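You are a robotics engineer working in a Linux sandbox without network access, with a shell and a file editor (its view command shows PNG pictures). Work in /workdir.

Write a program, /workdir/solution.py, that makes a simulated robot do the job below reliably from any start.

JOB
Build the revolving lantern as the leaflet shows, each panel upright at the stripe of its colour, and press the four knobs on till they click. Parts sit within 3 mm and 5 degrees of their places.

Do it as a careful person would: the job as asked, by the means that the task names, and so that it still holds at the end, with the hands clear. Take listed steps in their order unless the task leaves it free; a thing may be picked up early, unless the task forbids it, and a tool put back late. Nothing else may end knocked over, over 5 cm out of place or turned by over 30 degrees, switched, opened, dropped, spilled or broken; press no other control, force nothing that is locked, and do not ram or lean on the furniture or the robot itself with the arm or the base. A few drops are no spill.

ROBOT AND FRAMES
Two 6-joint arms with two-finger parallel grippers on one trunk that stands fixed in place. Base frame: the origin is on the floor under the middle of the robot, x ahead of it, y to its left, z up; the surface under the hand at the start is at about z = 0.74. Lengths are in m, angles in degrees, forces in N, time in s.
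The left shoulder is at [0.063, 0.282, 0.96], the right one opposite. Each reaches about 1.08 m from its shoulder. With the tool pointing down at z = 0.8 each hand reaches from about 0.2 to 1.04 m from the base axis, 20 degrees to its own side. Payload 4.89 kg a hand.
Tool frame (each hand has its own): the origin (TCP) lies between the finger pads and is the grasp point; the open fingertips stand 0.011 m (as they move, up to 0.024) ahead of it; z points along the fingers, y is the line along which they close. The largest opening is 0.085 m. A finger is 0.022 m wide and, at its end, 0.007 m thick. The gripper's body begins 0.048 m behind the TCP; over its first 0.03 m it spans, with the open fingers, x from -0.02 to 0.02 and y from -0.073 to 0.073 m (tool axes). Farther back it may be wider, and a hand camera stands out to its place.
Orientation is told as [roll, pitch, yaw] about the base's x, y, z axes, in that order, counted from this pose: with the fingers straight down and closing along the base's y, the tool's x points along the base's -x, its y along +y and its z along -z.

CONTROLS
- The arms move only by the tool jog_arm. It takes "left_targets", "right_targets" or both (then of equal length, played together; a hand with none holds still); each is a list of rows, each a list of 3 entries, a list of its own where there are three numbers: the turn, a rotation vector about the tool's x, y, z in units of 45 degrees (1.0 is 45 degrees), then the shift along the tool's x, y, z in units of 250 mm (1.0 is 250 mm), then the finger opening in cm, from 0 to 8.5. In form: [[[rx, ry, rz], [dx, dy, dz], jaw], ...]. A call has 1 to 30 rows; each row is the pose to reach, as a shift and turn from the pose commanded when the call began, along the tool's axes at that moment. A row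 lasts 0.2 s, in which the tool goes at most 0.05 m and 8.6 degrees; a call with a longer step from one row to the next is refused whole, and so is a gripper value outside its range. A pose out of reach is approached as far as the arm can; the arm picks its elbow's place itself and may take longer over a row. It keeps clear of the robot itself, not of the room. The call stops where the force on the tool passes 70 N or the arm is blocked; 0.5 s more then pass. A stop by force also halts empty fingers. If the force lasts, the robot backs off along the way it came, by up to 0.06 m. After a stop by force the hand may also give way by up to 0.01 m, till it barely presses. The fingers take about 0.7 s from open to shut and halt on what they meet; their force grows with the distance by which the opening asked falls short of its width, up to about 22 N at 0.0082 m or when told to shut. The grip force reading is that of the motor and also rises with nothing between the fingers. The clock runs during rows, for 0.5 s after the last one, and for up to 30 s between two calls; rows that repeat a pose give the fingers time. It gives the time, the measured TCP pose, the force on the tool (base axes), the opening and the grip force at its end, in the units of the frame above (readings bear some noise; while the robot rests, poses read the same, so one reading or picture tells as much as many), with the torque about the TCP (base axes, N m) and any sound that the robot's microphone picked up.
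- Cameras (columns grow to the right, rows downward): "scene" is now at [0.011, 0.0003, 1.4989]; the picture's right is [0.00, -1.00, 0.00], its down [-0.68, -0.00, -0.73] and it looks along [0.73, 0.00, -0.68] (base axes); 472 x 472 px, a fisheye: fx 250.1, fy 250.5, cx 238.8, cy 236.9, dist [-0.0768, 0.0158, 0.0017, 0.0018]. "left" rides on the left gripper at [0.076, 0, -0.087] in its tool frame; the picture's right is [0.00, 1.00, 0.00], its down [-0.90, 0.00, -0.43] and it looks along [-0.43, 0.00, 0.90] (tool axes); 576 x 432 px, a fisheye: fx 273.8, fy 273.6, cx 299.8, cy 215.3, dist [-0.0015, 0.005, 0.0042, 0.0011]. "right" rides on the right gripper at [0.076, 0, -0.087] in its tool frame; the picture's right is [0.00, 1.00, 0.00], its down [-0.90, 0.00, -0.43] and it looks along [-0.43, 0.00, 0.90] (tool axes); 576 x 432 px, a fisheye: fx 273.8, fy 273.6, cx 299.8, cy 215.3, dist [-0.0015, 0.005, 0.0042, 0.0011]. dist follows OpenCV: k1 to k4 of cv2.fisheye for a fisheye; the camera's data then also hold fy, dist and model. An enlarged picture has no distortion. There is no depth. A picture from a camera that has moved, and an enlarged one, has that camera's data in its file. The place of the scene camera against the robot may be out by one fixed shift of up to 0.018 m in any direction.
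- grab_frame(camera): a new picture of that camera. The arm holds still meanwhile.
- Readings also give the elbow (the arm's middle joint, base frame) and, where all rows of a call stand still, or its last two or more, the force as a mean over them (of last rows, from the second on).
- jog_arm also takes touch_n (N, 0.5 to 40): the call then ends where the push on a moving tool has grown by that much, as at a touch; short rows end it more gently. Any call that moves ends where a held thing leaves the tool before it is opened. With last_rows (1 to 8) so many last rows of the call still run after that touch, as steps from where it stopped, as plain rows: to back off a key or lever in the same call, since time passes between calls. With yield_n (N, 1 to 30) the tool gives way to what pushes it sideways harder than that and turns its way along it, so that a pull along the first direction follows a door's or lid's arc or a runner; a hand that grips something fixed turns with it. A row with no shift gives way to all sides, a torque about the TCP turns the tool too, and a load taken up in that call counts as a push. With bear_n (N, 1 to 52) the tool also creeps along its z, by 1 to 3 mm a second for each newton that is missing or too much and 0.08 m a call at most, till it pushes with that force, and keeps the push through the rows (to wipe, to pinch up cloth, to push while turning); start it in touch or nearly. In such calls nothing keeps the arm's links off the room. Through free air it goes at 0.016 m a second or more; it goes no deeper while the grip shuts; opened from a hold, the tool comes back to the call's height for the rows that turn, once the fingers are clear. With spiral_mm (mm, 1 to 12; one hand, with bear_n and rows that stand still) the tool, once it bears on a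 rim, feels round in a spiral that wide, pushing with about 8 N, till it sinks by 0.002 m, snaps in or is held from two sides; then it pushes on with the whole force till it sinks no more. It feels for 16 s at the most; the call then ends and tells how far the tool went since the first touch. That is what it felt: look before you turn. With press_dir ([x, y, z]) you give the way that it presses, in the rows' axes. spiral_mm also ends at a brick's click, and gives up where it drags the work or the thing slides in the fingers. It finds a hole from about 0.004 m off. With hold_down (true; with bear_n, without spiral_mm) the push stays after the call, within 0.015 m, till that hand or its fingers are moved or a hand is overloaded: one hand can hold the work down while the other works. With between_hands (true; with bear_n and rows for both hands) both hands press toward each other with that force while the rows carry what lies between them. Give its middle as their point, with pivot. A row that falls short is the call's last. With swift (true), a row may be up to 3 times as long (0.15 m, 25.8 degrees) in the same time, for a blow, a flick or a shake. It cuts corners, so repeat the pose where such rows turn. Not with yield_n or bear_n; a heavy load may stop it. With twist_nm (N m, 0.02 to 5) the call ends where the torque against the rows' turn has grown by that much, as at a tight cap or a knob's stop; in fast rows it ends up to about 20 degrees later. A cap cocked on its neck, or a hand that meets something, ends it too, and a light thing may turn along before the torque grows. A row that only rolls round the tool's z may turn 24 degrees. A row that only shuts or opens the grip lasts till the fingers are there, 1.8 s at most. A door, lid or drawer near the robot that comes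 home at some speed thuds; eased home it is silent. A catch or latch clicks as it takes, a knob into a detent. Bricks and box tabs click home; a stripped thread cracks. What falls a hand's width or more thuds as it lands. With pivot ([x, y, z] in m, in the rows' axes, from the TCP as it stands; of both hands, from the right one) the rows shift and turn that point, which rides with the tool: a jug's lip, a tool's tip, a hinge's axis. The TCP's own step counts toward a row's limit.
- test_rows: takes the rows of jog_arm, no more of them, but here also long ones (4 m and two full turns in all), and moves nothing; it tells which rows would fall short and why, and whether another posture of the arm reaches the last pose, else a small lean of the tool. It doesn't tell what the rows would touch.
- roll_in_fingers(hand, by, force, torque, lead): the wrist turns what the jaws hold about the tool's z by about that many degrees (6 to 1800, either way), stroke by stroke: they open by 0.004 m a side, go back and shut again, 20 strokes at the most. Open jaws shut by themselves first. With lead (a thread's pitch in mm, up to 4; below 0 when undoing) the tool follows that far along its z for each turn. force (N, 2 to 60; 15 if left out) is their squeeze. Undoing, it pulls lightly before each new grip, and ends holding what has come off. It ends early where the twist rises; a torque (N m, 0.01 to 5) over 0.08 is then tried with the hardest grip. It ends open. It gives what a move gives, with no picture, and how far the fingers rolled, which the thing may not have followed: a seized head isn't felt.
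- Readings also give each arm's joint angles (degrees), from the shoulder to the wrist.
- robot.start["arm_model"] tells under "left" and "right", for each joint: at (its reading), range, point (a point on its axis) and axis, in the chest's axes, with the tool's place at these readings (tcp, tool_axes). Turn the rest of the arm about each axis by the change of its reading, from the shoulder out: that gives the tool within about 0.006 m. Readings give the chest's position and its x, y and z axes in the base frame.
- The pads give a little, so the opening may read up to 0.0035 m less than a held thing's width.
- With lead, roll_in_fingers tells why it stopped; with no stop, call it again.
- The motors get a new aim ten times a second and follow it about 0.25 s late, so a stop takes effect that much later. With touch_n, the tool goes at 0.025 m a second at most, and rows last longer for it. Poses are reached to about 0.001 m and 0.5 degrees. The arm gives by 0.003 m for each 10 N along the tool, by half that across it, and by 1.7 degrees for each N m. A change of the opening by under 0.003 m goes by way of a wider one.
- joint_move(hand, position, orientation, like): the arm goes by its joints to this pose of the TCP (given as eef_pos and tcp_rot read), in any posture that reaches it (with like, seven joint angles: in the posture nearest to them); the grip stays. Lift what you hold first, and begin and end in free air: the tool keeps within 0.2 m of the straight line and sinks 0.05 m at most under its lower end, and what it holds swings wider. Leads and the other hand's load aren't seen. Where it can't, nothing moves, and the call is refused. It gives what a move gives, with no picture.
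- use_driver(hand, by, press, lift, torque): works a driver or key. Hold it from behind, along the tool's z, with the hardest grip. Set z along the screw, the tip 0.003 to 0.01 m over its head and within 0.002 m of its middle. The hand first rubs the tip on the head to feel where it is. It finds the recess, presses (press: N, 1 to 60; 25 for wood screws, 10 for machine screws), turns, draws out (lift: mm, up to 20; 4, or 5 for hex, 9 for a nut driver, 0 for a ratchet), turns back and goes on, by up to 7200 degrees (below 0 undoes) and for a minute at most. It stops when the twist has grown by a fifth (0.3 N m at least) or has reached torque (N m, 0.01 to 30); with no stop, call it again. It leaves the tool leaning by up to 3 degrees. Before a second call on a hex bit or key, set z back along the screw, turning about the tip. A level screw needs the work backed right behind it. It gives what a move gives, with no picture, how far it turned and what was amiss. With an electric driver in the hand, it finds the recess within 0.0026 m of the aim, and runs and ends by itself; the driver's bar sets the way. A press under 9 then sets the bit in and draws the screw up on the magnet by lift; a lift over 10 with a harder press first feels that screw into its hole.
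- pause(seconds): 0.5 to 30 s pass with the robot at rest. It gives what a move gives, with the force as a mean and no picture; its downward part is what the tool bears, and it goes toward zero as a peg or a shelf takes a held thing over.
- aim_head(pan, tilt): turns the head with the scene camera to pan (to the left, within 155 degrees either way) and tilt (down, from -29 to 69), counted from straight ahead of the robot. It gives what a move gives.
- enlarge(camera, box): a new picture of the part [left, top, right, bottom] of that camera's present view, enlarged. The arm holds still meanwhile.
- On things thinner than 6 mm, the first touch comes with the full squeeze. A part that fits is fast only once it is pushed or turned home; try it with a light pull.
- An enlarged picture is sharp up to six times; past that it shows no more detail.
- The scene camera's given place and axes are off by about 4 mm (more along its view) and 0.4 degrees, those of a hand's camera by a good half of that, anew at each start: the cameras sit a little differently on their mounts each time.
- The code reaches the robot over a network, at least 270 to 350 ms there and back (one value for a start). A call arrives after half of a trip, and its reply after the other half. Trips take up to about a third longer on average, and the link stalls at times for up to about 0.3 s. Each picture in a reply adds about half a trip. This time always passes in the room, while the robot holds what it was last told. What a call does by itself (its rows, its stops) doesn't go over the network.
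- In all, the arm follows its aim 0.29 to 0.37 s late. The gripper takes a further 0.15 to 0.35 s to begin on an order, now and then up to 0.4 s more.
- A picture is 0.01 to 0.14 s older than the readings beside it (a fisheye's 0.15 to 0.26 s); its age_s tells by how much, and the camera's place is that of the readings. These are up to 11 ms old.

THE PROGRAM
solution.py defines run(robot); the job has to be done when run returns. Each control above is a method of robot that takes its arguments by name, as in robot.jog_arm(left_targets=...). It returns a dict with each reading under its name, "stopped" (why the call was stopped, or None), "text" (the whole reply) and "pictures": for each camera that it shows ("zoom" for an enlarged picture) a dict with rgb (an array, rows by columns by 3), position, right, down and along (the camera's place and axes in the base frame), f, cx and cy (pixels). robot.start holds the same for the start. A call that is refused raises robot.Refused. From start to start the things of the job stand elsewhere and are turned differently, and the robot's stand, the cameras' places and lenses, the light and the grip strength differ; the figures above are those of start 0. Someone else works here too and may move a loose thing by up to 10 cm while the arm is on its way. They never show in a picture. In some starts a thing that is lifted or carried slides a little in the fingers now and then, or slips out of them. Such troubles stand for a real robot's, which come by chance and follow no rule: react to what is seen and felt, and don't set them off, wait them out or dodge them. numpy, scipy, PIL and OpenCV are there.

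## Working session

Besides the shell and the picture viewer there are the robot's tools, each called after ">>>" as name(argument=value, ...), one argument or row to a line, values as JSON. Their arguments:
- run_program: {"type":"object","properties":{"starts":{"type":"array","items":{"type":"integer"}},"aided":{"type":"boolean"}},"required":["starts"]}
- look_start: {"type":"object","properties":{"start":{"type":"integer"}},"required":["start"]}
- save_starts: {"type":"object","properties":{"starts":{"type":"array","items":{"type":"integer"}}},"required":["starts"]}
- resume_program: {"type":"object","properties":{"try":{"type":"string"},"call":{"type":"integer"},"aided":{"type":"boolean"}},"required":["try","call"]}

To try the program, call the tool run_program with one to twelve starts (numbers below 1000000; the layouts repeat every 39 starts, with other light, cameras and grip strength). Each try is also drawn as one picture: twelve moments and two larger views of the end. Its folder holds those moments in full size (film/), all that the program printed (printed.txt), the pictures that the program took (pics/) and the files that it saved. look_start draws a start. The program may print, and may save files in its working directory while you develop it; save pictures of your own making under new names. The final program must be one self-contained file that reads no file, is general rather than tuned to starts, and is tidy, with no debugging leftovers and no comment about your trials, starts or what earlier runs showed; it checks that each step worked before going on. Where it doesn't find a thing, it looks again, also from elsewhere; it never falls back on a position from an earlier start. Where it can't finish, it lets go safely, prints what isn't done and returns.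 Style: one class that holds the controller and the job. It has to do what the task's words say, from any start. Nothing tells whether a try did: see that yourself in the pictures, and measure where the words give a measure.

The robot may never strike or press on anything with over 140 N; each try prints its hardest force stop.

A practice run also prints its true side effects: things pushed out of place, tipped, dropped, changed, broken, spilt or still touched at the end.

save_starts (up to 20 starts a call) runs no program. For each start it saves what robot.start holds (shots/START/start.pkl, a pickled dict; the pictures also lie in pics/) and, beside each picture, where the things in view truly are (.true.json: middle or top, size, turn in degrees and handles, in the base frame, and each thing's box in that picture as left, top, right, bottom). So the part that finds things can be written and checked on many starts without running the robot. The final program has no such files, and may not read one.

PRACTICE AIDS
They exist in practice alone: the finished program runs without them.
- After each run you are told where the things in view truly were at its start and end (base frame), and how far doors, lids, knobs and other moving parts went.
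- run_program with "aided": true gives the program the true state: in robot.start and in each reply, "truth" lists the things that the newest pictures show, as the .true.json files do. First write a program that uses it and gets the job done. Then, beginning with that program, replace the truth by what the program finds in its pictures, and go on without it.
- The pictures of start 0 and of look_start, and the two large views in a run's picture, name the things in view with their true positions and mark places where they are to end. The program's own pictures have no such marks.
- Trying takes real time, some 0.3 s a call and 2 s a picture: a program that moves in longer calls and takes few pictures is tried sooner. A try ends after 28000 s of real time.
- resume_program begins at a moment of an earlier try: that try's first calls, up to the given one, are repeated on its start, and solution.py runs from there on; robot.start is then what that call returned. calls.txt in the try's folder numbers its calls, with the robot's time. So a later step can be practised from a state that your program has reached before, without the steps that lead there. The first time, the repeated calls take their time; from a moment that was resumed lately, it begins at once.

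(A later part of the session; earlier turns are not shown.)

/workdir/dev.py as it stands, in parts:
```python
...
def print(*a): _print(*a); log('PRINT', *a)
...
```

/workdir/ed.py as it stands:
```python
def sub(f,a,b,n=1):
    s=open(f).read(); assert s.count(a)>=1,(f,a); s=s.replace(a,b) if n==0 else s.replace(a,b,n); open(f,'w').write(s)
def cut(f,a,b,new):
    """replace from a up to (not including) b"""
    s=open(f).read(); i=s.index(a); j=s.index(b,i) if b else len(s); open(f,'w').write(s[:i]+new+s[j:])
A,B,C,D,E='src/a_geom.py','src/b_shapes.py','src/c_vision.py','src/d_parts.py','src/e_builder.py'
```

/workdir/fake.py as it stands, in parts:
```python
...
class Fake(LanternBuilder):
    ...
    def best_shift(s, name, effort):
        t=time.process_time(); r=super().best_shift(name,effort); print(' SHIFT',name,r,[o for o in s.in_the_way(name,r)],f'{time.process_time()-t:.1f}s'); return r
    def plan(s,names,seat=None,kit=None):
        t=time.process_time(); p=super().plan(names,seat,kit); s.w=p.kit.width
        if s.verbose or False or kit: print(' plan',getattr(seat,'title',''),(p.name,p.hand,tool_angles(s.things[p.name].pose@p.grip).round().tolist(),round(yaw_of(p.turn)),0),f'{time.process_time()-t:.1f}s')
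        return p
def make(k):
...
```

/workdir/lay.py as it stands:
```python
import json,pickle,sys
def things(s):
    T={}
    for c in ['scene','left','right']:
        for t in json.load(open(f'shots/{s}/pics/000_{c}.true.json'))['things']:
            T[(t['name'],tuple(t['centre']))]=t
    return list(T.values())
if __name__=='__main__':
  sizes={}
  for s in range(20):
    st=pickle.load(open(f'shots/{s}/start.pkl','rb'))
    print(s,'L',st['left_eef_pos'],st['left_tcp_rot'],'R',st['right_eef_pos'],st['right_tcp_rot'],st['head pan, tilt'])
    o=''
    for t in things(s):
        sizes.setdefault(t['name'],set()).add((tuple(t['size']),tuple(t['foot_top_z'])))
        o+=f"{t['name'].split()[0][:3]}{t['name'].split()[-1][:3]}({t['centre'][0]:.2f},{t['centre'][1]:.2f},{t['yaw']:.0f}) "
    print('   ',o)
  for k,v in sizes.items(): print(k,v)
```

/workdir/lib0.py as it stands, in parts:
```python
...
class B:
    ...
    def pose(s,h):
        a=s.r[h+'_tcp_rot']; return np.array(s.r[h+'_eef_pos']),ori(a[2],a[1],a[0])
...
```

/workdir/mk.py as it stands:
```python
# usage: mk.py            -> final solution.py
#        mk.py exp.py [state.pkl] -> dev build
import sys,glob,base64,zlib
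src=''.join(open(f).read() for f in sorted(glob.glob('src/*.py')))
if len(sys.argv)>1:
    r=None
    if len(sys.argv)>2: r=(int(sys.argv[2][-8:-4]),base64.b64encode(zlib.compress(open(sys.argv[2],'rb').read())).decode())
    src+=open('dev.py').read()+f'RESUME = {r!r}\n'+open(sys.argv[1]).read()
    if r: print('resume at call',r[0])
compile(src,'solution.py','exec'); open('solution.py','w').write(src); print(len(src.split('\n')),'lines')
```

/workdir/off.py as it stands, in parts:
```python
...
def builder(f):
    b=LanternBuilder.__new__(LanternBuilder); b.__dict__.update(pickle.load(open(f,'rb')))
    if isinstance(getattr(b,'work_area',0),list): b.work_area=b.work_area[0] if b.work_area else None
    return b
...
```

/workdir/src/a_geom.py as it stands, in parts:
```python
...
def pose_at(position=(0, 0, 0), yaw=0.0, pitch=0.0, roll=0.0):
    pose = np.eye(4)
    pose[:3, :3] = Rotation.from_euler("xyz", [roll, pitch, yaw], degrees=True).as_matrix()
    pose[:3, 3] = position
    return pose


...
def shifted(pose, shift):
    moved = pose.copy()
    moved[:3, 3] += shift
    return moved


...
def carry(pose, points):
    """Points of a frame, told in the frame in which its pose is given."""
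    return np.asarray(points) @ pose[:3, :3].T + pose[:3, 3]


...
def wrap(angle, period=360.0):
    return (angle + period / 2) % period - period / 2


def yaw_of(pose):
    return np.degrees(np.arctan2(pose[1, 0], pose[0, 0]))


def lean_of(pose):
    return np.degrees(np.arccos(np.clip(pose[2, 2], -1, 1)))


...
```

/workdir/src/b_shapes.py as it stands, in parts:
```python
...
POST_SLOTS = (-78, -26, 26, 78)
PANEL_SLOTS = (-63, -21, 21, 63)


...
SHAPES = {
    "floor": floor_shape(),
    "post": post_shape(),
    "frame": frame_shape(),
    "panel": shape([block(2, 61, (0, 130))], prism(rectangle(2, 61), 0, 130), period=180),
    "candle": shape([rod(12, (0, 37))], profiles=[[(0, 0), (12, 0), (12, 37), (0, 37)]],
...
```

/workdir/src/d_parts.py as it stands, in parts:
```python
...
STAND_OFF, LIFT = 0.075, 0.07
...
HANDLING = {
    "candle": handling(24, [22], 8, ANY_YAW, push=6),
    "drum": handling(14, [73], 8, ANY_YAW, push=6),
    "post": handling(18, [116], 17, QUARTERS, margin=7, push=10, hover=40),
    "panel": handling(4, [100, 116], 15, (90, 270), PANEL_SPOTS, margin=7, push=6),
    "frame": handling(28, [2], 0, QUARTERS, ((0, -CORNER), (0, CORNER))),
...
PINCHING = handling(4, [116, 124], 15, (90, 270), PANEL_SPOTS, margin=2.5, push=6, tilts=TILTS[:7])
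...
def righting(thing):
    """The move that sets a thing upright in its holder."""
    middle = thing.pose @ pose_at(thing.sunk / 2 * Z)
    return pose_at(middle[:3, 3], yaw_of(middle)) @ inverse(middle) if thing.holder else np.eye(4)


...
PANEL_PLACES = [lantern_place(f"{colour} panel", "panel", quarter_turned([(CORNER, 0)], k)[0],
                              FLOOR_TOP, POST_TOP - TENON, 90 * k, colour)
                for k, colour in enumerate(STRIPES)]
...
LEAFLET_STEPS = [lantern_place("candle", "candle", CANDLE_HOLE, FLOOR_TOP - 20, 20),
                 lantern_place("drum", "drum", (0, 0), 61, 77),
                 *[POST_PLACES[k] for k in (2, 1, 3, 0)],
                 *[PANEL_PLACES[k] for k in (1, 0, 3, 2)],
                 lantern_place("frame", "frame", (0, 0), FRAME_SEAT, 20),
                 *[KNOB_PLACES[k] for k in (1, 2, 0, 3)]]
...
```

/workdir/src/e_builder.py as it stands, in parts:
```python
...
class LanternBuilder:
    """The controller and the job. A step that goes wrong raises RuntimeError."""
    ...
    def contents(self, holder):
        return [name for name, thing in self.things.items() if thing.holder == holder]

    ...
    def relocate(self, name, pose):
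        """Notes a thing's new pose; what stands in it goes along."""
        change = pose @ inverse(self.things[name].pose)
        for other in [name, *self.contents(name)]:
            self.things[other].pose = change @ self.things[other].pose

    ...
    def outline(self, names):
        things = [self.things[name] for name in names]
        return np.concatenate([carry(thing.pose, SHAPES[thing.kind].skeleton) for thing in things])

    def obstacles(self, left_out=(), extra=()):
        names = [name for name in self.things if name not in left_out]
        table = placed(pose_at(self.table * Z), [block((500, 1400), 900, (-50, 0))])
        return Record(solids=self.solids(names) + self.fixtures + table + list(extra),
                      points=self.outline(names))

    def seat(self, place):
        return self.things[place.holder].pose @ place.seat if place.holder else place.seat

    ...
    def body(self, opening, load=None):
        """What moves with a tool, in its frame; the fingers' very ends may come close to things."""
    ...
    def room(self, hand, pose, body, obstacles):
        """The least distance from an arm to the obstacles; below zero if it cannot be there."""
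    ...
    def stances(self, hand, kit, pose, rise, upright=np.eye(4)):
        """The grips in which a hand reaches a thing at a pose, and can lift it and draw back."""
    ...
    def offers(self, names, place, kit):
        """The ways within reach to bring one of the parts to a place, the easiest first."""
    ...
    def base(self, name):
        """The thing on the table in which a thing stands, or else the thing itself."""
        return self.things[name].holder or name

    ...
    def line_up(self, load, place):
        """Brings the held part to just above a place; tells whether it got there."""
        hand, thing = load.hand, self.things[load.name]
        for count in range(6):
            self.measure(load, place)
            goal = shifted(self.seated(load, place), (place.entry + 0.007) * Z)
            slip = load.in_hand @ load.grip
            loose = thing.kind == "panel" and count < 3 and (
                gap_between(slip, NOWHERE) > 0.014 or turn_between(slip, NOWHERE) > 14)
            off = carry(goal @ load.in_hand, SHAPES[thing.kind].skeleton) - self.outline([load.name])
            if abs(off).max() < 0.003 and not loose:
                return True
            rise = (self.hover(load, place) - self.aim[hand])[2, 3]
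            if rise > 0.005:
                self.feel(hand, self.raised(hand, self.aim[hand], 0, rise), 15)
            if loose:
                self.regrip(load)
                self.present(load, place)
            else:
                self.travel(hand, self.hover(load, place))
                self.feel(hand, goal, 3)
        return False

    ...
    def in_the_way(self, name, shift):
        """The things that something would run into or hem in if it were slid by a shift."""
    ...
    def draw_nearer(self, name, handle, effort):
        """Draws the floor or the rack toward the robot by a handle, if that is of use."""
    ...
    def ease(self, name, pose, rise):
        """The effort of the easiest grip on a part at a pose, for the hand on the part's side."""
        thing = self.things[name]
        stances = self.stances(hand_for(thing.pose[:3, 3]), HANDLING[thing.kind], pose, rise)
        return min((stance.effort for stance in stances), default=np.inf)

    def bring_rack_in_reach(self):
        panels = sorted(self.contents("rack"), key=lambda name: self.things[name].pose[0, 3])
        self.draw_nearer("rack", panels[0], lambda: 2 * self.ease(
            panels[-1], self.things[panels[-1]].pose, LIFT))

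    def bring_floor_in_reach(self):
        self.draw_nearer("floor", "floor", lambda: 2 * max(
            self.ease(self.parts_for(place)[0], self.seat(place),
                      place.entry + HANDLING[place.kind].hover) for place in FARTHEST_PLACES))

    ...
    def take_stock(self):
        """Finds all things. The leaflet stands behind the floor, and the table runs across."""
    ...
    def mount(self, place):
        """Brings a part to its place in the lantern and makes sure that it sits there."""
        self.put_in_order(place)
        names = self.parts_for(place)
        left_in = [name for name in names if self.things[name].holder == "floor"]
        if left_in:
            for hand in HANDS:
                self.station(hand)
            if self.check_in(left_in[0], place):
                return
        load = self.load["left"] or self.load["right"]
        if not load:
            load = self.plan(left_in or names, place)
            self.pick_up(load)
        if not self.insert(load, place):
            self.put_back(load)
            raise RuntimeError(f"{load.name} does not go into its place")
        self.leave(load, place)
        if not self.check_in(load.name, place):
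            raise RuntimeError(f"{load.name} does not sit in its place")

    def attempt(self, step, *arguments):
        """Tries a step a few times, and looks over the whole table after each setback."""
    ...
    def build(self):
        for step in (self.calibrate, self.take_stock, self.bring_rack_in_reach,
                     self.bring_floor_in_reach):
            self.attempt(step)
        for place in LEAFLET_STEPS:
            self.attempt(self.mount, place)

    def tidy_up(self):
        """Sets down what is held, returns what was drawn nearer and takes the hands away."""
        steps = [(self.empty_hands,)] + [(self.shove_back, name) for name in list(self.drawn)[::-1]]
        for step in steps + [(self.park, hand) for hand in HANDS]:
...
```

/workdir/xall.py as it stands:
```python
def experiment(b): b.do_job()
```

```bash
cd /workdir && cat > t42.py <<'EOF'
from off import *
b=builder('runs/043_start48/state_0349.pkl'); place=PANEL_PLACES[0]; t=b.things['panel 3']
print({n:(*t.pose[:2,3].round(3).tolist(),round(yaw_of(t.pose)),round(lean_of(t.pose),1)) for n,t in b.things.items() if not n.startswith(('post ','knob'))})
for kit in (HANDLING['panel'],PINCHING):
    takes=list(b.stances('left',kit,t.pose,t.sunk+.012,righting(t))); puts=list(b.stances('left',kit,b.seat(place),place.entry+kit.hover))
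    print('takes',sorted({s.grip.style for s in takes})[:40]); print('puts',sorted({s.grip.style[0] for s in puts}))
    wide,narrow=b.body(kit.opening),b.body(kit.release); s0,s1=b.obstacles(),b.obstacles(['panel 3'])
    for o in b.offers(['panel 3'],place,kit)[:14]:
        print(o.take.hand,o.take.grip.style,o.take.grip.yaw,o.put.grip.yaw,round(o.effort,1),[round(float(b.room(o.take.hand,p,wide,s0)),4) for p in o.take.poses],[round(float(b.room(o.put.hand,p,narrow,s1)),4) for p in o.put.poses])
EOF
python t42.py | cut -c1-400
```

```text
{'floor': (0.744, -0.021, 3, np.float64(0.0)), 'rack': (0.877, 0.229, -10, np.float64(0.0)), 'frame': (0.921, -0.319, -32, np.float64(0.0)), 'drum': (0.743, -0.02, -17, np.float64(0.3)), 'candle': (0.746, -0.043, -37, np.float64(0.4)), 'panel 0': (0.815, 0.241, -10, np.float64(6.3)), 'panel 1': (0.74, 0.044, -87, np.float64(0.3)), 'panel 2': (0.898, 0.225, -10, np.float64(6.2)), 'panel 3': (0.939,
takes []
puts [-50, -42, -35, -30, -25, -18, -10, 10, 18, 25, 30, 35, 42, 50]
takes []
puts [-25, -18, -10, 10, 18, 25]
```

```bash
cd /workdir && python - <<'EOF'
from ed import *
cut(E,'    def bring_rack_in_reach(self):','    def bring_floor_in_reach','''    def bring_rack_in_reach(self):
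        """Allows for the farthest panel's leaning away from the robot, whichever way it does now."""
        panels = sorted(self.contents("rack"), key=lambda name: self.things[name].pose[0, 3])
        farthest, yaw = self.things[panels[-1]], wrap(yaw_of(self.things["rack"].pose), 180)
        self.draw_nearer("rack", panels[0], lambda: 2 * self.ease(
            panels[-1], pose_at(farthest.pose[:3, 3], yaw, RACK_LEAN), LIFT))

''')
sub(E,'''        """Allows for the farthest panel's leaning away from the robot, whichever way it does now."""''','''        """Allows for the farthest panel to tip away from the robot in its slot."""''')
sub(B,'PANEL_SLOTS = (-63, -21, 21, 63)\n','PANEL_SLOTS, RACK_LEAN = (-63, -21, 21, 63), 6.5\n')
sub(E,'''        if not load:
            load = self.plan(left_in or names, place)
''','''        if not load:
            if self.base(names[0]) == "rack" and not self.offers(names, place, HANDLING["panel"]):
                self.bring_rack_in_reach()
            load = self.plan(left_in or names, place)
''')
sub(E,'''            off = carry(goal @ load.in_hand, SHAPES[thing.kind].skeleton) - self.outline([load.name])
            if abs(off).max() < 0.003 and not loose:
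''','''            wanted = carry(goal @ load.in_hand, SHAPES[thing.kind].skeleton)
            if abs(wanted - self.outline([load.name])).max() < 0.003 and not loose:
''')
EOF
cat > t43.py <<'EOF'
from fake import *
for k in range(20):
    b=make(k)
    if any(t.pose[0,3]<.3 for t in b.things.values()): continue
    b.take_stock(); out=[]
    def dn(name,handle,effort):
        s=LanternBuilder.best_shift(b,name,effort); out.append((s[:2].round(3).tolist(),b.in_the_way(name,s) if s.any() else [])); b.relocate(name,shifted(b.things[name].pose,s)); out.append(round(effort(),1))
    b.draw_nearer=dn; x=b.things['rack'].pose[0,3]; b.bring_rack_in_reach(); print(k,round(x,3),*out,flush=True)
b=builder('runs/043_start48/state_0349.pkl'); out=[]; b.draw_nearer=dn; b.bring_rack_in_reach(); print(out); print(b.plan(['panel 3'],PANEL_PLACES[0]).hand)
EOF
python t43.py
```

```text
0 0.787 ([0.0, 0.0], []) 0.5
1 0.734 ([0.0, 0.0], []) 0.1
2 0.928 ([-0.147, 0.028], ['knob 0']) 1.9
3 0.873 ([-0.06, -0.006], ['knob 0']) 0.5
4 0.871 ([-0.04, -0.0], []) 2.7
5 0.78 ([0.0, 0.0], []) 0.8
6 0.907 ([-0.05, -0.001], []) 6.0
7 0.791 ([0.0, 0.0], []) 0.7
8 0.828 ([-0.02, 0.0], ['knob 3']) 0.8
9 0.94 ([0.0, 0.0], []) inf
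10 0.86 ([-0.088, 0.017], ['knob 0', 'knob 2']) 0.3
11 0.875 ([-0.07, -0.006], ['knob 2']) 0.5
12 0.763 ([0.0, 0.0], []) 0.2
13 0.777 ([0.0, 0.0], []) 0.1
14 0.856 ([0.0, 0.0], []) 1.5
15 0.914 ([-0.13, 0.008], ['knob 3']) 0.9
16 0.816 ([0.0, 0.0], []) 0.5
17 0.849 ([0.0, 0.0], []) 1.4
18 0.891 ([-0.09, -0.009], ['knob 0']) 0.4
19 0.907 ([-0.139, 0.019], ['knob 3']) 0.2
[([-0.089, 0.016], ['knob 0']), np.float64(0.5)]
left
```

```bash
cd /workdir && python - <<'EOF'
from ed import *
sub(E,'''            if self.base(names[0]) == "rack" and not self.offers(names, place, HANDLING["panel"]):
                self.bring_rack_in_reach()
''','')
sub(E,'''        for place in LEAFLET_STEPS:
            self.attempt(self.mount, place)
''','''        for place in LEAFLET_STEPS:
            if place.kind == "panel" and self.contents("rack"):
                with suppress(RuntimeError):
                    self.attempt(self.bring_rack_in_reach)
            self.attempt(self.mount, place)
''')
EOF
(timeout 570 python fake.py q 9 6 4 2 > f1.txt 2>&1 & timeout 570 python fake.py q 19 15 14 17 > f2.txt 2>&1; wait); cat f1.txt f2.txt | sed 's/{.*//; s/calib views .6, 6.//' | grep -v "SHIFT.*\[0\. 0\. 0\.\]" | cut -c1-100
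```

```text
== start 9 
 SHIFT floor [-0.07 -0.   -0.  ] [] 11.7s
 plan  ('floor', 'left', [-20.0, -30.0, 0.0], 0, 0) 3.5s
 SHIFT rack [-0.1472  0.0286 -0.    ] ['knob 2'] 4.7s
 plan  ('panel 0', 'left', [79.0, 0.0, 0.0], 0, 0) 0.8s
 plan  ('rack', 'left', [-11.0, -18.0, 0.0], 0, 0) 0.0s
 plan  ('floor', 'right', [0.0, -18.0, 0.0], 0, 0) 0.1s
The lantern is built.
 calls 386 rows 3147 pics 126 71s
== start 6 
  SHIFT rack [-0.05   -0.0009 -0.    ] [] 1.3s
 plan  ('panel 0', 'left', [-89.0, 0.0, 0.0], 0, 0) 1.1s
 SHIFT floor [-0.04 -0.   -0.  ] [] 12.4s
 plan  ('floor', 'left', [-20.0, -30.0, 0.0], 0, 0) 3.1s
 SHIFT rack [-0.06  -0.001 -0.   ] [] 4.5s
 plan  ('panel 0', 'left', [-89.0, 0.0, 0.0], 0, 0) 1.1s
 plan  ('floor', 'left', [0.0, -18.0, 0.0], 0, 0) 0.1s
 plan  ('rack', 'left', [1.0, -18.0, -0.0], 0, 0) 0.0s
The lantern is built.
 calls 378 rows 2939 pics 123 69s
== start 4 
  SHIFT rack [-0.04 -0.   -0.  ] [] 1.4s
 plan  ('panel 0', 'left', [-90.0, 0.0, 0.0], 0, 0) 0.7s
 SHIFT floor [-0.04 -0.   -0.  ] [] 10.2s
 plan  ('floor', 'left', [-20.0, -30.0, 0.0], 0, 0) 3.6s
 SHIFT rack [-0.04 -0.   -0.  ] [] 2.9s
 plan  ('panel 0', 'left', [-90.0, 0.0, 0.0], 0, 0) 0.7s
 plan  ('floor', 'left', [0.0, -18.0, 0.0], 0, 0) 0.1s
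 plan  ('rack', 'left', [0.0, -18.0, 0.0], 0, 0) 0.0s
The lantern is built.
 calls 376 rows 2865 pics 123 62s
== start 2 
 calib views [5, 6] SHIFT rack [-0.1473  0.0281 -0.    ] ['knob 0'] 3.4s
 plan  ('panel 0', 'left', [-101.0, -0.0, 3.0], 0, 0) 0.7s
 SHIFT floor [-0.1485  0.0211 -0.    ] [] 6.1s
 plan  ('floor', 'right', [-40.0, -30.0, -0.0], 0, 0) 2.4s
 SHIFT rack [-0.0295  0.0056 -0.    ] [] 2.8s
 plan  ('panel 0', 'left', [-101.0, -0.0, 3.0], 0, 0) 0.9s
 plan  ('floor', 'right', [-0.0, -18.0, 0.0], 0, 0) 0.1s
 plan  ('rack', 'left', [-11.0, -18.0, 0.0], 0, 0) 0.1s
The lantern is built.
 calls 405 rows 3367 pics 128 74s
== start 19 
  SHIFT rack [-0.1387  0.0193 -0.    ] ['knob 3'] 5.1s
 plan  ('panel 0', 'left', [82.0, -0.0, -4.0], 0, 0) 1.0s
 SHIFT floor [-0.08    0.0001 -0.    ] [] 16.1s
 plan  ('floor', 'left', [-20.0, -30.0, 0.0], 0, 0) 2.8s
 plan  ('floor', 'right', [-0.0, -18.0, 0.0], 0, 0) 0.1s
 plan  ('rack', 'left', [-8.0, -18.0, 0.0], 0, 0) 0.1s
The lantern is built.
 calls 390 rows 3190 pics 126 71s
== start 15 
  SHIFT rack [-0.1297  0.0083 -0.    ] ['knob 3'] 3.5s
 plan  ('panel 0', 'left', [-94.0, 0.0, 3.0], 0, 0) 0.7s
 SHIFT floor [-0.1     0.0001 -0.    ] ['knob 3'] 14.9s
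 plan  ('floor', 'right', [20.0, -30.0, -0.0], 0, 0) 3.0s
 plan  ('floor', 'right', [-0.0, -18.0, 0.0], 0, 0) 0.1s
 plan  ('rack', 'left', [-4.0, -18.0, 0.0], 0, 0) 0.1s
The lantern is built.
 calls 414 rows 3323 pics 131 87s
== start 14 
 SHIFT floor [-0.11 -0.   -0.  ] [] 13.0s
 plan  ('floor', 'left', [-20.0, -30.0, 0.0], 0, 0) 2.5s
 plan  ('floor', 'right', [0.0, -18.0, 0.0], 0, 0) 0.1s
The lantern is built.
 calls 341 rows 2770 pics 117 67s
== start 17 
 SHIFT floor [-0.06 -0.   -0.  ] [] 13.1s
 plan  ('floor', 'left', [-20.0, -30.0, 0.0], 0, 0) 3.2s
 plan  ('floor', 'left', [0.0, -18.0, 0.0], 0, 0) 0.1s
The lantern is built.
 calls 342 rows 2759 pics 117 66s
```

```bash
cd /workdir && python mk.py xall.py
```

```text
1994 lines
```

>>> run_program(
  starts=[87,41,84,43,97,93,50,46],
)

```text
start 87: the program ran to its end; ended at 1688 s after 678 calls; force stops 0; side effects: none; picture: runs/044_start87/film.png
truly, at the start (base frame, m): stub candle middle [0.763, -0.557, 0.759], turned -166.0 degrees; picture drum middle [0.714, 0.195, 0.784], turned -163.0 degrees; grooved post middle [0.71, -0.212, 0.836], turned -73.0 degrees; grooved post middle [0.725, -0.262, 0.836], turned -73.0 degrees; grooved post middle [0.74, -0.311, 0.836], turned -73.0 degrees; grooved post middle [0.755, -0.361, 0.836], turned -73.0 degrees; red blossom panel middle [0.96, 0.213, 0.813], turned -101.0 degrees; yellow butterfly panel middle [0.878, 0.229, 0.813], turned -101.0 degrees; green lotus panel middle [1.001, 0.205, 0.813], turned -101.0 degrees; blue moon panel middle [0.919, 0.221, 0.813], turned -101.0 degrees; top frame middle [0.922, -0.319, 0.744], turned 58.0 degrees; corner knob middle [0.658, 0.302, 0.752], turned -122.0 degrees; corner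 knob middle [0.671, 0.344, 0.752], turned -21.0 degrees; corner knob middle [0.762, 0.335, 0.752], turned 97.0 degrees; corner knob middle [0.844, 0.423, 0.752], turned 97.0 degrees; post block middle [0.733, -0.287, 0.755], turned -73.0 degrees
truly, at the end (base frame, m): stub candle middle [0.822, -0.043, 0.769], turned 153.0 degrees; picture drum middle [0.822, -0.02, 0.846], turned 177.0 degrees; grooved post middle [0.887, 0.045, 0.835], turned 180.0 degrees; grooved post middle [0.757, 0.045, 0.835], turned -90.0 degrees; grooved post middle [0.757, -0.086, 0.835], turned 0.0 degrees; grooved post middle [0.887, -0.086, 0.835], turned 90.0 degrees; red blossom panel middle [0.756, -0.021, 0.835], turned 90.0 degrees; yellow butterfly panel middle [0.822, -0.086, 0.835], turned 179.0 degrees; green lotus panel middle [0.886, -0.021, 0.835], turned 90.0 degrees; blue moon panel middle [0.821, 0.045, 0.835], turned -179.0 degrees; top frame middle [0.823, -0.021, 0.906], turned 90.0 degrees; corner knob middle [0.757, 0.045, 0.923], turned -141.0 degrees; corner knob middle [0.757, -0.086, 0.923], turned -101.0 degrees; corner knob middle [0.887, -0.086, 0.923], turned 39.0 degrees; corner knob middle [0.887, 0.045, 0.923], turned 56.0 degrees
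The lantern is built.

start 41: the program ran to its end; ended at 2158 s after 853 calls; force stops 0; side effects: none; picture: runs/044_start41/film.png
truly, at the start (base frame, m): stub candle middle [0.814, -0.276, 0.759], turned -75.0 degrees; picture drum middle [0.913, 0.378, 0.784], turned 153.0 degrees; grooved post middle [0.722, -0.24, 0.836], turned -94.0 degrees; grooved post middle [0.718, -0.292, 0.836], turned -94.0 degrees; grooved post middle [0.715, -0.344, 0.836], turned -94.0 degrees; grooved post middle [0.711, -0.396, 0.836], turned -94.0 degrees; red blossom panel middle [0.944, 0.095, 0.813], turned -101.0 degrees; yellow butterfly panel middle [0.862, 0.11, 0.813], turned -101.0 degrees; green lotus panel middle [0.986, 0.087, 0.813], turned -101.0 degrees; blue moon panel middle [0.903, 0.103, 0.813], turned -101.0 degrees; top frame middle [0.756, -0.593, 0.744], turned -177.0 degrees; corner knob middle [0.741, 0.201, 0.752], turned 96.0 degrees; corner knob middle [0.829, 0.395, 0.752], turned -4.0 degrees; corner knob middle [0.866, 0.225, 0.752], turned -93.0 degrees; corner knob middle [0.81, 0.298, 0.752], turned 173.0 degrees; post block middle [0.717, -0.318, 0.755], turned -94.0 degrees
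truly, at the end (base frame, m): stub candle middle [0.87, -0.129, 0.769], turned -71.0 degrees; picture drum middle [0.87, -0.106, 0.846], turned 113.0 degrees; grooved post middle [0.934, -0.039, 0.835], turned -179.0 degrees; grooved post middle [0.804, -0.043, 0.835], turned -89.0 degrees; grooved post middle [0.807, -0.172, 0.835], turned 1.0 degrees; grooved post middle [0.937, -0.17, 0.835], turned 91.0 degrees; red blossom panel middle [0.804, -0.107, 0.835], turned -89.0 degrees; yellow butterfly panel middle [0.871, -0.171, 0.835], turned -179.0 degrees; green lotus panel middle [0.934, -0.104, 0.835], turned -89.0 degrees; blue moon panel middle [0.869, -0.041, 0.835], turned 2.0 degrees; top frame middle [0.871, -0.106, 0.906], turned -179.0 degrees; corner knob middle [0.934, -0.039, 0.923], turned 78.0 degrees; corner knob middle [0.807, -0.172, 0.923], turned -43.0 degrees; corner knob middle [0.804, -0.043, 0.923], turned -130.0 degrees; corner knob middle [0.937, -0.17, 0.923], turned 134.0 degrees
Setback: the fingers missed candle.
Setback: the floor did not slide as far as it should.
The lantern is built.

start 84: the program ran to its end; ended at 1892 s after 746 calls; force stops 0; side effects: none; picture: runs/044_start84/film.png
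truly, at the start (base frame, m): stub candle middle [0.645, -0.241, 0.759], turned -138.0 degrees; picture drum middle [0.716, 0.3, 0.784], turned 120.0 degrees; grooved post middle [0.749, -0.196, 0.836], turned -84.0 degrees; grooved post middle [0.755, -0.248, 0.836], turned -84.0 degrees; grooved post middle [0.76, -0.3, 0.836], turned -84.0 degrees; grooved post middle [0.765, -0.352, 0.836], turned -84.0 degrees; red blossom panel middle [0.928, 0.243, 0.813], turned -89.0 degrees; yellow butterfly panel middle [0.844, 0.241, 0.813], turned -89.0 degrees; green lotus panel middle [0.97, 0.244, 0.813], turned -89.0 degrees; blue moon panel middle [0.886, 0.242, 0.813], turned -89.0 degrees; top frame middle [0.934, -0.216, 0.744], turned -54.0 degrees; corner knob middle [0.671, 0.396, 0.752], turned -120.0 degrees; corner knob middle [0.718, 0.525, 0.752], turned -152.0 degrees; corner knob middle [0.807, 0.428, 0.752], turned -45.0 degrees; corner knob middle [0.921, 0.525, 0.752], turned -102.0 degrees
truly, at the end (base frame, m): stub candle middle [0.822, 0.008, 0.769], turned 162.0 degrees; picture drum middle [0.822, 0.03, 0.846], turned 100.0 degrees; grooved post middle [0.887, 0.096, 0.835], turned -179.0 degrees; grooved post middle [0.757, 0.094, 0.835], turned -89.0 degrees; grooved post middle [0.758, -0.035, 0.835], turned 0.0 degrees; grooved post middle [0.888, -0.034, 0.835], turned 91.0 degrees; red blossom panel middle [0.757, 0.029, 0.835], turned -89.0 degrees; yellow butterfly panel middle [0.822, -0.035, 0.835], turned 0.0 degrees; green lotus panel middle [0.887, 0.031, 0.835], turned -89.0 degrees; blue moon panel middle [0.821, 0.095, 0.835], turned 1.0 degrees; top frame middle [0.823, 0.03, 0.906], turned 1.0 degrees; corner knob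 middle [0.757, 0.094, 0.923], turned -160.0 degrees; corner knob middle [0.888, -0.034, 0.923], turned -124.0 degrees; corner knob middle [0.758, -0.035, 0.923], turned -86.0 degrees; corner knob middle [0.887, 0.096, 0.923], turned -138.0 degrees
Setback: knob 2 slipped out of the fingers.
The lantern is built.

start 43: the program ran to its end; ended at 1586 s after 644 calls; force stops 0; side effects: none; picture: runs/044_start43/film.png
truly, at the start (base frame, m): stub candle middle [0.712, -0.232, 0.759], turned -120.0 degrees; picture drum middle [0.691, 0.273, 0.784], turned -135.0 degrees; grooved post middle [0.775, -0.149, 0.836], turned -88.0 degrees; grooved post middle [0.777, -0.201, 0.836], turned -88.0 degrees; grooved post middle [0.778, -0.253, 0.836], turned -88.0 degrees; grooved post middle [0.78, -0.305, 0.836], turned -88.0 degrees; red blossom panel middle [0.892, 0.223, 0.813], turned -90.0 degrees; yellow butterfly panel middle [0.808, 0.224, 0.813], turned -90.0 degrees; green lotus panel middle [0.934, 0.223, 0.813], turned -90.0 degrees; blue moon panel middle [0.85, 0.223, 0.813], turned -90.0 degrees; top frame middle [0.953, -0.219, 0.744], turned 61.0 degrees; corner knob middle [0.637, 0.388, 0.752], turned -155.0 degrees; corner knob middle [0.727, 0.398, 0.752], turned -138.0 degrees; corner knob middle [0.89, 0.41, 0.752], turned -162.0 degrees; corner knob middle [0.84, 0.376, 0.752], turned -14.0 degrees; post block middle [0.778, -0.227, 0.755], turned -88.0 degrees
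truly, at the end (base frame, m): stub candle middle [0.822, 0.007, 0.769], turned -60.0 degrees; picture drum middle [0.822, 0.029, 0.846], turned -155.0 degrees; grooved post middle [0.888, 0.095, 0.835], turned 180.0 degrees; grooved post middle [0.757, 0.095, 0.835], turned -90.0 degrees; grooved post middle [0.757, -0.036, 0.835], turned 0.0 degrees; grooved post middle [0.887, -0.036, 0.835], turned 90.0 degrees; red blossom panel middle [0.757, 0.03, 0.835], turned -90.0 degrees; yellow butterfly panel middle [0.822, -0.036, 0.835], turned 0.0 degrees; green lotus panel middle [0.887, 0.03, 0.835], turned -90.0 degrees; blue moon panel middle [0.822, 0.095, 0.835], turned 1.0 degrees; top frame middle [0.824, 0.029, 0.906], turned 90.0 degrees; corner knob middle [0.757, 0.095, 0.923], turned 166.0 degrees; corner knob middle [0.757, -0.036, 0.923], turned -158.0 degrees; corner knob middle [0.888, 0.095, 0.923], turned -179.0 degrees; corner knob middle [0.887, -0.036, 0.923], turned -36.0 degrees
The lantern is built.

start 97: the program ran to its end; ended at 1686 s after 663 calls; force stops 0; side effects: none; picture: runs/044_start97/film.png
truly, at the start (base frame, m): stub candle middle [0.73, -0.442, 0.759], turned -145.0 degrees; picture drum middle [1.045, 0.359, 0.784], turned -92.0 degrees; grooved post middle [0.667, -0.18, 0.836], turned -88.0 degrees; grooved post middle [0.669, -0.232, 0.836], turned -88.0 degrees; grooved post middle [0.67, -0.284, 0.836], turned -88.0 degrees; grooved post middle [0.672, -0.336, 0.836], turned -88.0 degrees; red blossom panel middle [0.923, 0.17, 0.813], turned -98.0 degrees; yellow butterfly panel middle [0.84, 0.181, 0.813], turned -98.0 degrees; green lotus panel middle [0.965, 0.164, 0.813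], turned -98.0 degrees; blue moon panel middle [0.881, 0.176, 0.813], turned -98.0 degrees; top frame middle [0.91, -0.338, 0.744], turned 64.0 degrees; corner knob middle [0.755, 0.375, 0.752], turned 68.0 degrees; corner knob middle [0.755, 0.44, 0.752], turned 22.0 degrees; corner knob middle [0.774, 0.2, 0.752], turned -132.0 degrees; corner knob middle [0.905, 0.413, 0.752], turned -111.0 degrees; post block middle [0.669, -0.258, 0.755], turned -88.0 degrees
truly, at the end (base frame, m): picture drum middle [0.823, -0.018, 0.846], turned -131.0 degrees; grooved post middle [0.886, 0.049, 0.835], turned -178.0 degrees; grooved post middle [0.756, 0.045, 0.835], turned -88.0 degrees; grooved post middle [0.76, -0.085, 0.835], turned 2.0 degrees; grooved post middle [0.89, -0.081, 0.835], turned 92.0 degrees; red blossom panel middle [0.757, -0.021, 0.835], turned 92.0 degrees; yellow butterfly panel middle [0.824, -0.084, 0.835], turned 1.0 degrees; green lotus panel middle [0.887, -0.015, 0.835], turned -88.0 degrees; blue moon panel middle [0.821, 0.047, 0.835], turned -177.0 degrees; top frame middle [0.824, -0.018, 0.906], turned 92.0 degrees; corner knob middle [0.76, -0.085, 0.923], turned 30.0 degrees; corner knob middle [0.886, 0.049, 0.923], turned -15.0 degrees; corner knob middle [0.89, -0.081, 0.923], turned 171.0 degrees; corner knob middle [0.756, 0.045, 0.923], turned -129.0 degrees
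The lantern is built.

start 93: the program ran to its end; ended at 1862 s after 727 calls; force stops 0; side effects: none; picture: runs/044_start93/film.png
truly, at the start (base frame, m): stub candle middle [0.646, -0.422, 0.759], turned -152.0 degrees; picture drum middle [1.062, 0.334, 0.784], turned 30.0 degrees; grooved post middle [0.758, -0.227, 0.836], turned -87.0 degrees; grooved post middle [0.761, -0.279, 0.836], turned -87.0 degrees; grooved post middle [0.763, -0.331, 0.836], turned -87.0 degrees; grooved post middle [0.766, -0.383, 0.836], turned -87.0 degrees; red blossom panel middle [0.931, 0.118, 0.813], turned -94.0 degrees; yellow butterfly panel middle [0.847, 0.124, 0.813], turned -94.0 degrees; green lotus panel middle [0.973, 0.116, 0.813], turned -94.0 degrees; blue moon panel middle [0.889, 0.121, 0.813], turned -94.0 degrees; top frame middle [0.935, -0.271, 0.744], turned 171.0 degrees; corner knob middle [0.759, 0.074, 0.752], turned -150.0 degrees; corner knob middle [0.745, 0.413, 0.752], turned -26.0 degrees; corner knob middle [0.657, 0.194, 0.752], turned 154.0 degrees; corner knob middle [0.734, 0.301, 0.752], turned 38.0 degrees; post block middle [0.762, -0.305, 0.755], turned -87.0 degrees
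truly, at the end (base frame, m): stub candle middle [0.822, -0.092, 0.769], turned 167.0 degrees; picture drum middle [0.822, -0.07, 0.846], turned -11.0 degrees; grooved post middle [0.888, -0.005, 0.835], turned 180.0 degrees; grooved post middle [0.758, -0.005, 0.835], turned -90.0 degrees; grooved post middle [0.757, -0.134, 0.835], turned 0.0 degrees; grooved post middle [0.887, -0.135, 0.835], turned 90.0 degrees; red blossom panel middle [0.757, -0.069, 0.835], turned -90.0 degrees; yellow butterfly panel middle [0.821, -0.135, 0.835], turned 179.0 degrees; green lotus panel middle [0.887, -0.069, 0.835], turned -90.0 degrees; blue moon panel middle [0.822, -0.005, 0.835], turned 0.0 degrees; top frame middle [0.823, -0.069, 0.906], turned 180.0 degrees; corner knob middle [0.887, -0.135, 0.923], turned -150.0 degrees; corner knob middle [0.758, -0.005, 0.923], turned -66.0 degrees; corner knob middle [0.757, -0.134, 0.923], turned 116.0 degrees; corner knob middle [0.888, -0.005, 0.923], turned 17.0 degrees
Setback: the fingers missed knob 3.
The lantern is built.

start 50: the program ran to its end; ended at 1229 s after 411 calls; force stops 0; side effects: lantern post1 on the floor; picture: runs/044_start50/film.png
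truly, at the start (base frame, m): stub candle middle [0.773, -0.431, 0.759], turned 76.0 degrees; picture drum middle [0.977, 0.434, 0.784], turned -14.0 degrees; grooved post middle [0.73, -0.162, 0.836], turned -63.0 degrees; grooved post middle [0.754, -0.208, 0.836], turned -63.0 degrees; grooved post middle [0.778, -0.254, 0.836], turned -63.0 degrees; grooved post middle [0.802, -0.301, 0.836], turned -63.0 degrees; red blossom panel middle [0.892, 0.236, 0.813], turned -86.0 degrees; yellow butterfly panel middle [0.808, 0.23, 0.813], turned -86.0 degrees; green lotus panel middle [0.934, 0.239, 0.813], turned -86.0 degrees; blue moon panel middle [0.85, 0.233, 0.813], turned -86.0 degrees; top frame middle [1.006, -0.286, 0.744], turned 52.0 degrees; corner knob middle [0.715, 0.218, 0.752], turned -86.0 degrees; corner knob middle [0.735, 0.464, 0.752], turned -124.0 degrees; corner knob middle [0.819, 0.434, 0.752], turned -176.0 degrees; corner knob middle [0.722, 0.347, 0.752], turned -117.0 degrees; panel block middle [0.875, 0.235, 0.753], turned -86.0 degrees
truly, at the end (base frame, m): stub candle middle [0.873, 0.006, 0.769], turned 36.0 degrees; picture drum middle [0.874, 0.029, 0.846], turned -36.0 degrees; grooved post middle [0.116, -0.359, 0.009], turned -106.0 degrees; grooved post middle [0.754, -0.208, 0.836], turned -63.0 degrees; grooved post middle [0.778, -0.254, 0.836], turned -63.0 degrees; grooved post middle [0.802, -0.301, 0.836], turned -63.0 degrees; red blossom panel middle [0.893, 0.236, 0.813], turned -86.0 degrees; yellow butterfly panel middle [0.809, 0.23, 0.813], turned -86.0 degrees; green lotus panel middle [0.934, 0.24, 0.813], turned -86.0 degrees; blue moon panel middle [0.851, 0.232, 0.813], turned -86.0 degrees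; top frame middle [1.006, -0.286, 0.744], turned 52.0 degrees; corner knob middle [0.798, -0.125, 0.748], turned 62.0 degrees; corner knob middle [0.735, 0.464, 0.752], turned -124.0 degrees; corner knob middle [0.819, 0.434, 0.752], turned -176.0 degrees; corner knob middle [0.722, 0.347, 0.752], turned -117.0 degrees
Setback: post 3 slipped out of the fingers.
Setback: post 3 is not where it was.
Setback: post 3 is not in sight.
Setback: post 3 is not in sight.
Setback: post 3 is not in sight.
Giving up: the step 'mount' failed again and again.
Not built in: green-blue post, yellow-green post, blue-red post, red-yellow post, blue panel, green panel, yellow panel, red panel, frame, yellow-green knob, green-blue knob, red-yellow knob, blue-red knob.

start 46: the program ran to its end; ended at 1546 s after 625 calls; force stops 0; side effects: none; picture: runs/044_start46/film.png
truly, at the start (base frame, m): stub candle middle [0.683, -0.377, 0.759], turned -29.0 degrees; picture drum middle [0.957, 0.284, 0.784], turned 125.0 degrees; grooved post middle [0.793, -0.273, 0.836], turned -77.0 degrees; grooved post middle [0.804, -0.324, 0.836], turned -77.0 degrees; grooved post middle [0.816, -0.374, 0.836], turned -77.0 degrees; grooved post middle [0.827, -0.425, 0.836], turned -77.0 degrees; red blossom panel middle [0.808, 0.084, 0.813], turned -86.0 degrees; yellow butterfly panel middle [0.724, 0.077, 0.813], turned -86.0 degrees; green lotus panel middle [0.85, 0.087, 0.813], turned -86.0 degrees; blue moon panel middle [0.766, 0.08, 0.813], turned -86.0 degrees; top frame middle [0.783, -0.634, 0.744], turned -1.0 degrees; corner knob middle [0.737, 0.194, 0.752], turned 106.0 degrees; corner knob middle [0.777, 0.326, 0.752], turned -73.0 degrees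; corner knob middle [0.846, 0.225, 0.752], turned 81.0 degrees; corner knob middle [0.693, 0.288, 0.752], turned -111.0 degrees; panel block middle [0.79, 0.082, 0.753], turned -86.0 degrees
truly, at the end (base frame, m): stub candle middle [0.822, -0.145, 0.769], turned -91.0 degrees; picture drum middle [0.823, -0.122, 0.846], turned 104.0 degrees; grooved post middle [0.89, -0.059, 0.835], turned 178.0 degrees; grooved post middle [0.76, -0.055, 0.835], turned -92.0 degrees; grooved post middle [0.756, -0.185, 0.835], turned -2.0 degrees; grooved post middle [0.886, -0.189, 0.835], turned 88.0 degrees; red blossom panel middle [0.758, -0.119, 0.835], turned -92.0 degrees; yellow butterfly panel middle [0.82, -0.186, 0.835], turned 178.0 degrees; green lotus panel middle [0.888, -0.123, 0.835], turned -92.0 degrees; blue moon panel middle [0.825, -0.057, 0.835], turned -1.0 degrees; top frame middle [0.824, -0.121, 0.906], turned -2.0 degrees; corner knob middle [0.886, -0.189, 0.923], turned 65.0 degrees; corner knob middle [0.756, -0.185, 0.923], turned -115.0 degrees; corner knob middle [0.76, -0.055, 0.923], turned 59.0 degrees; corner knob middle [0.89, -0.059, 0.923], turned -133.0 degrees
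The lantern is built.
```

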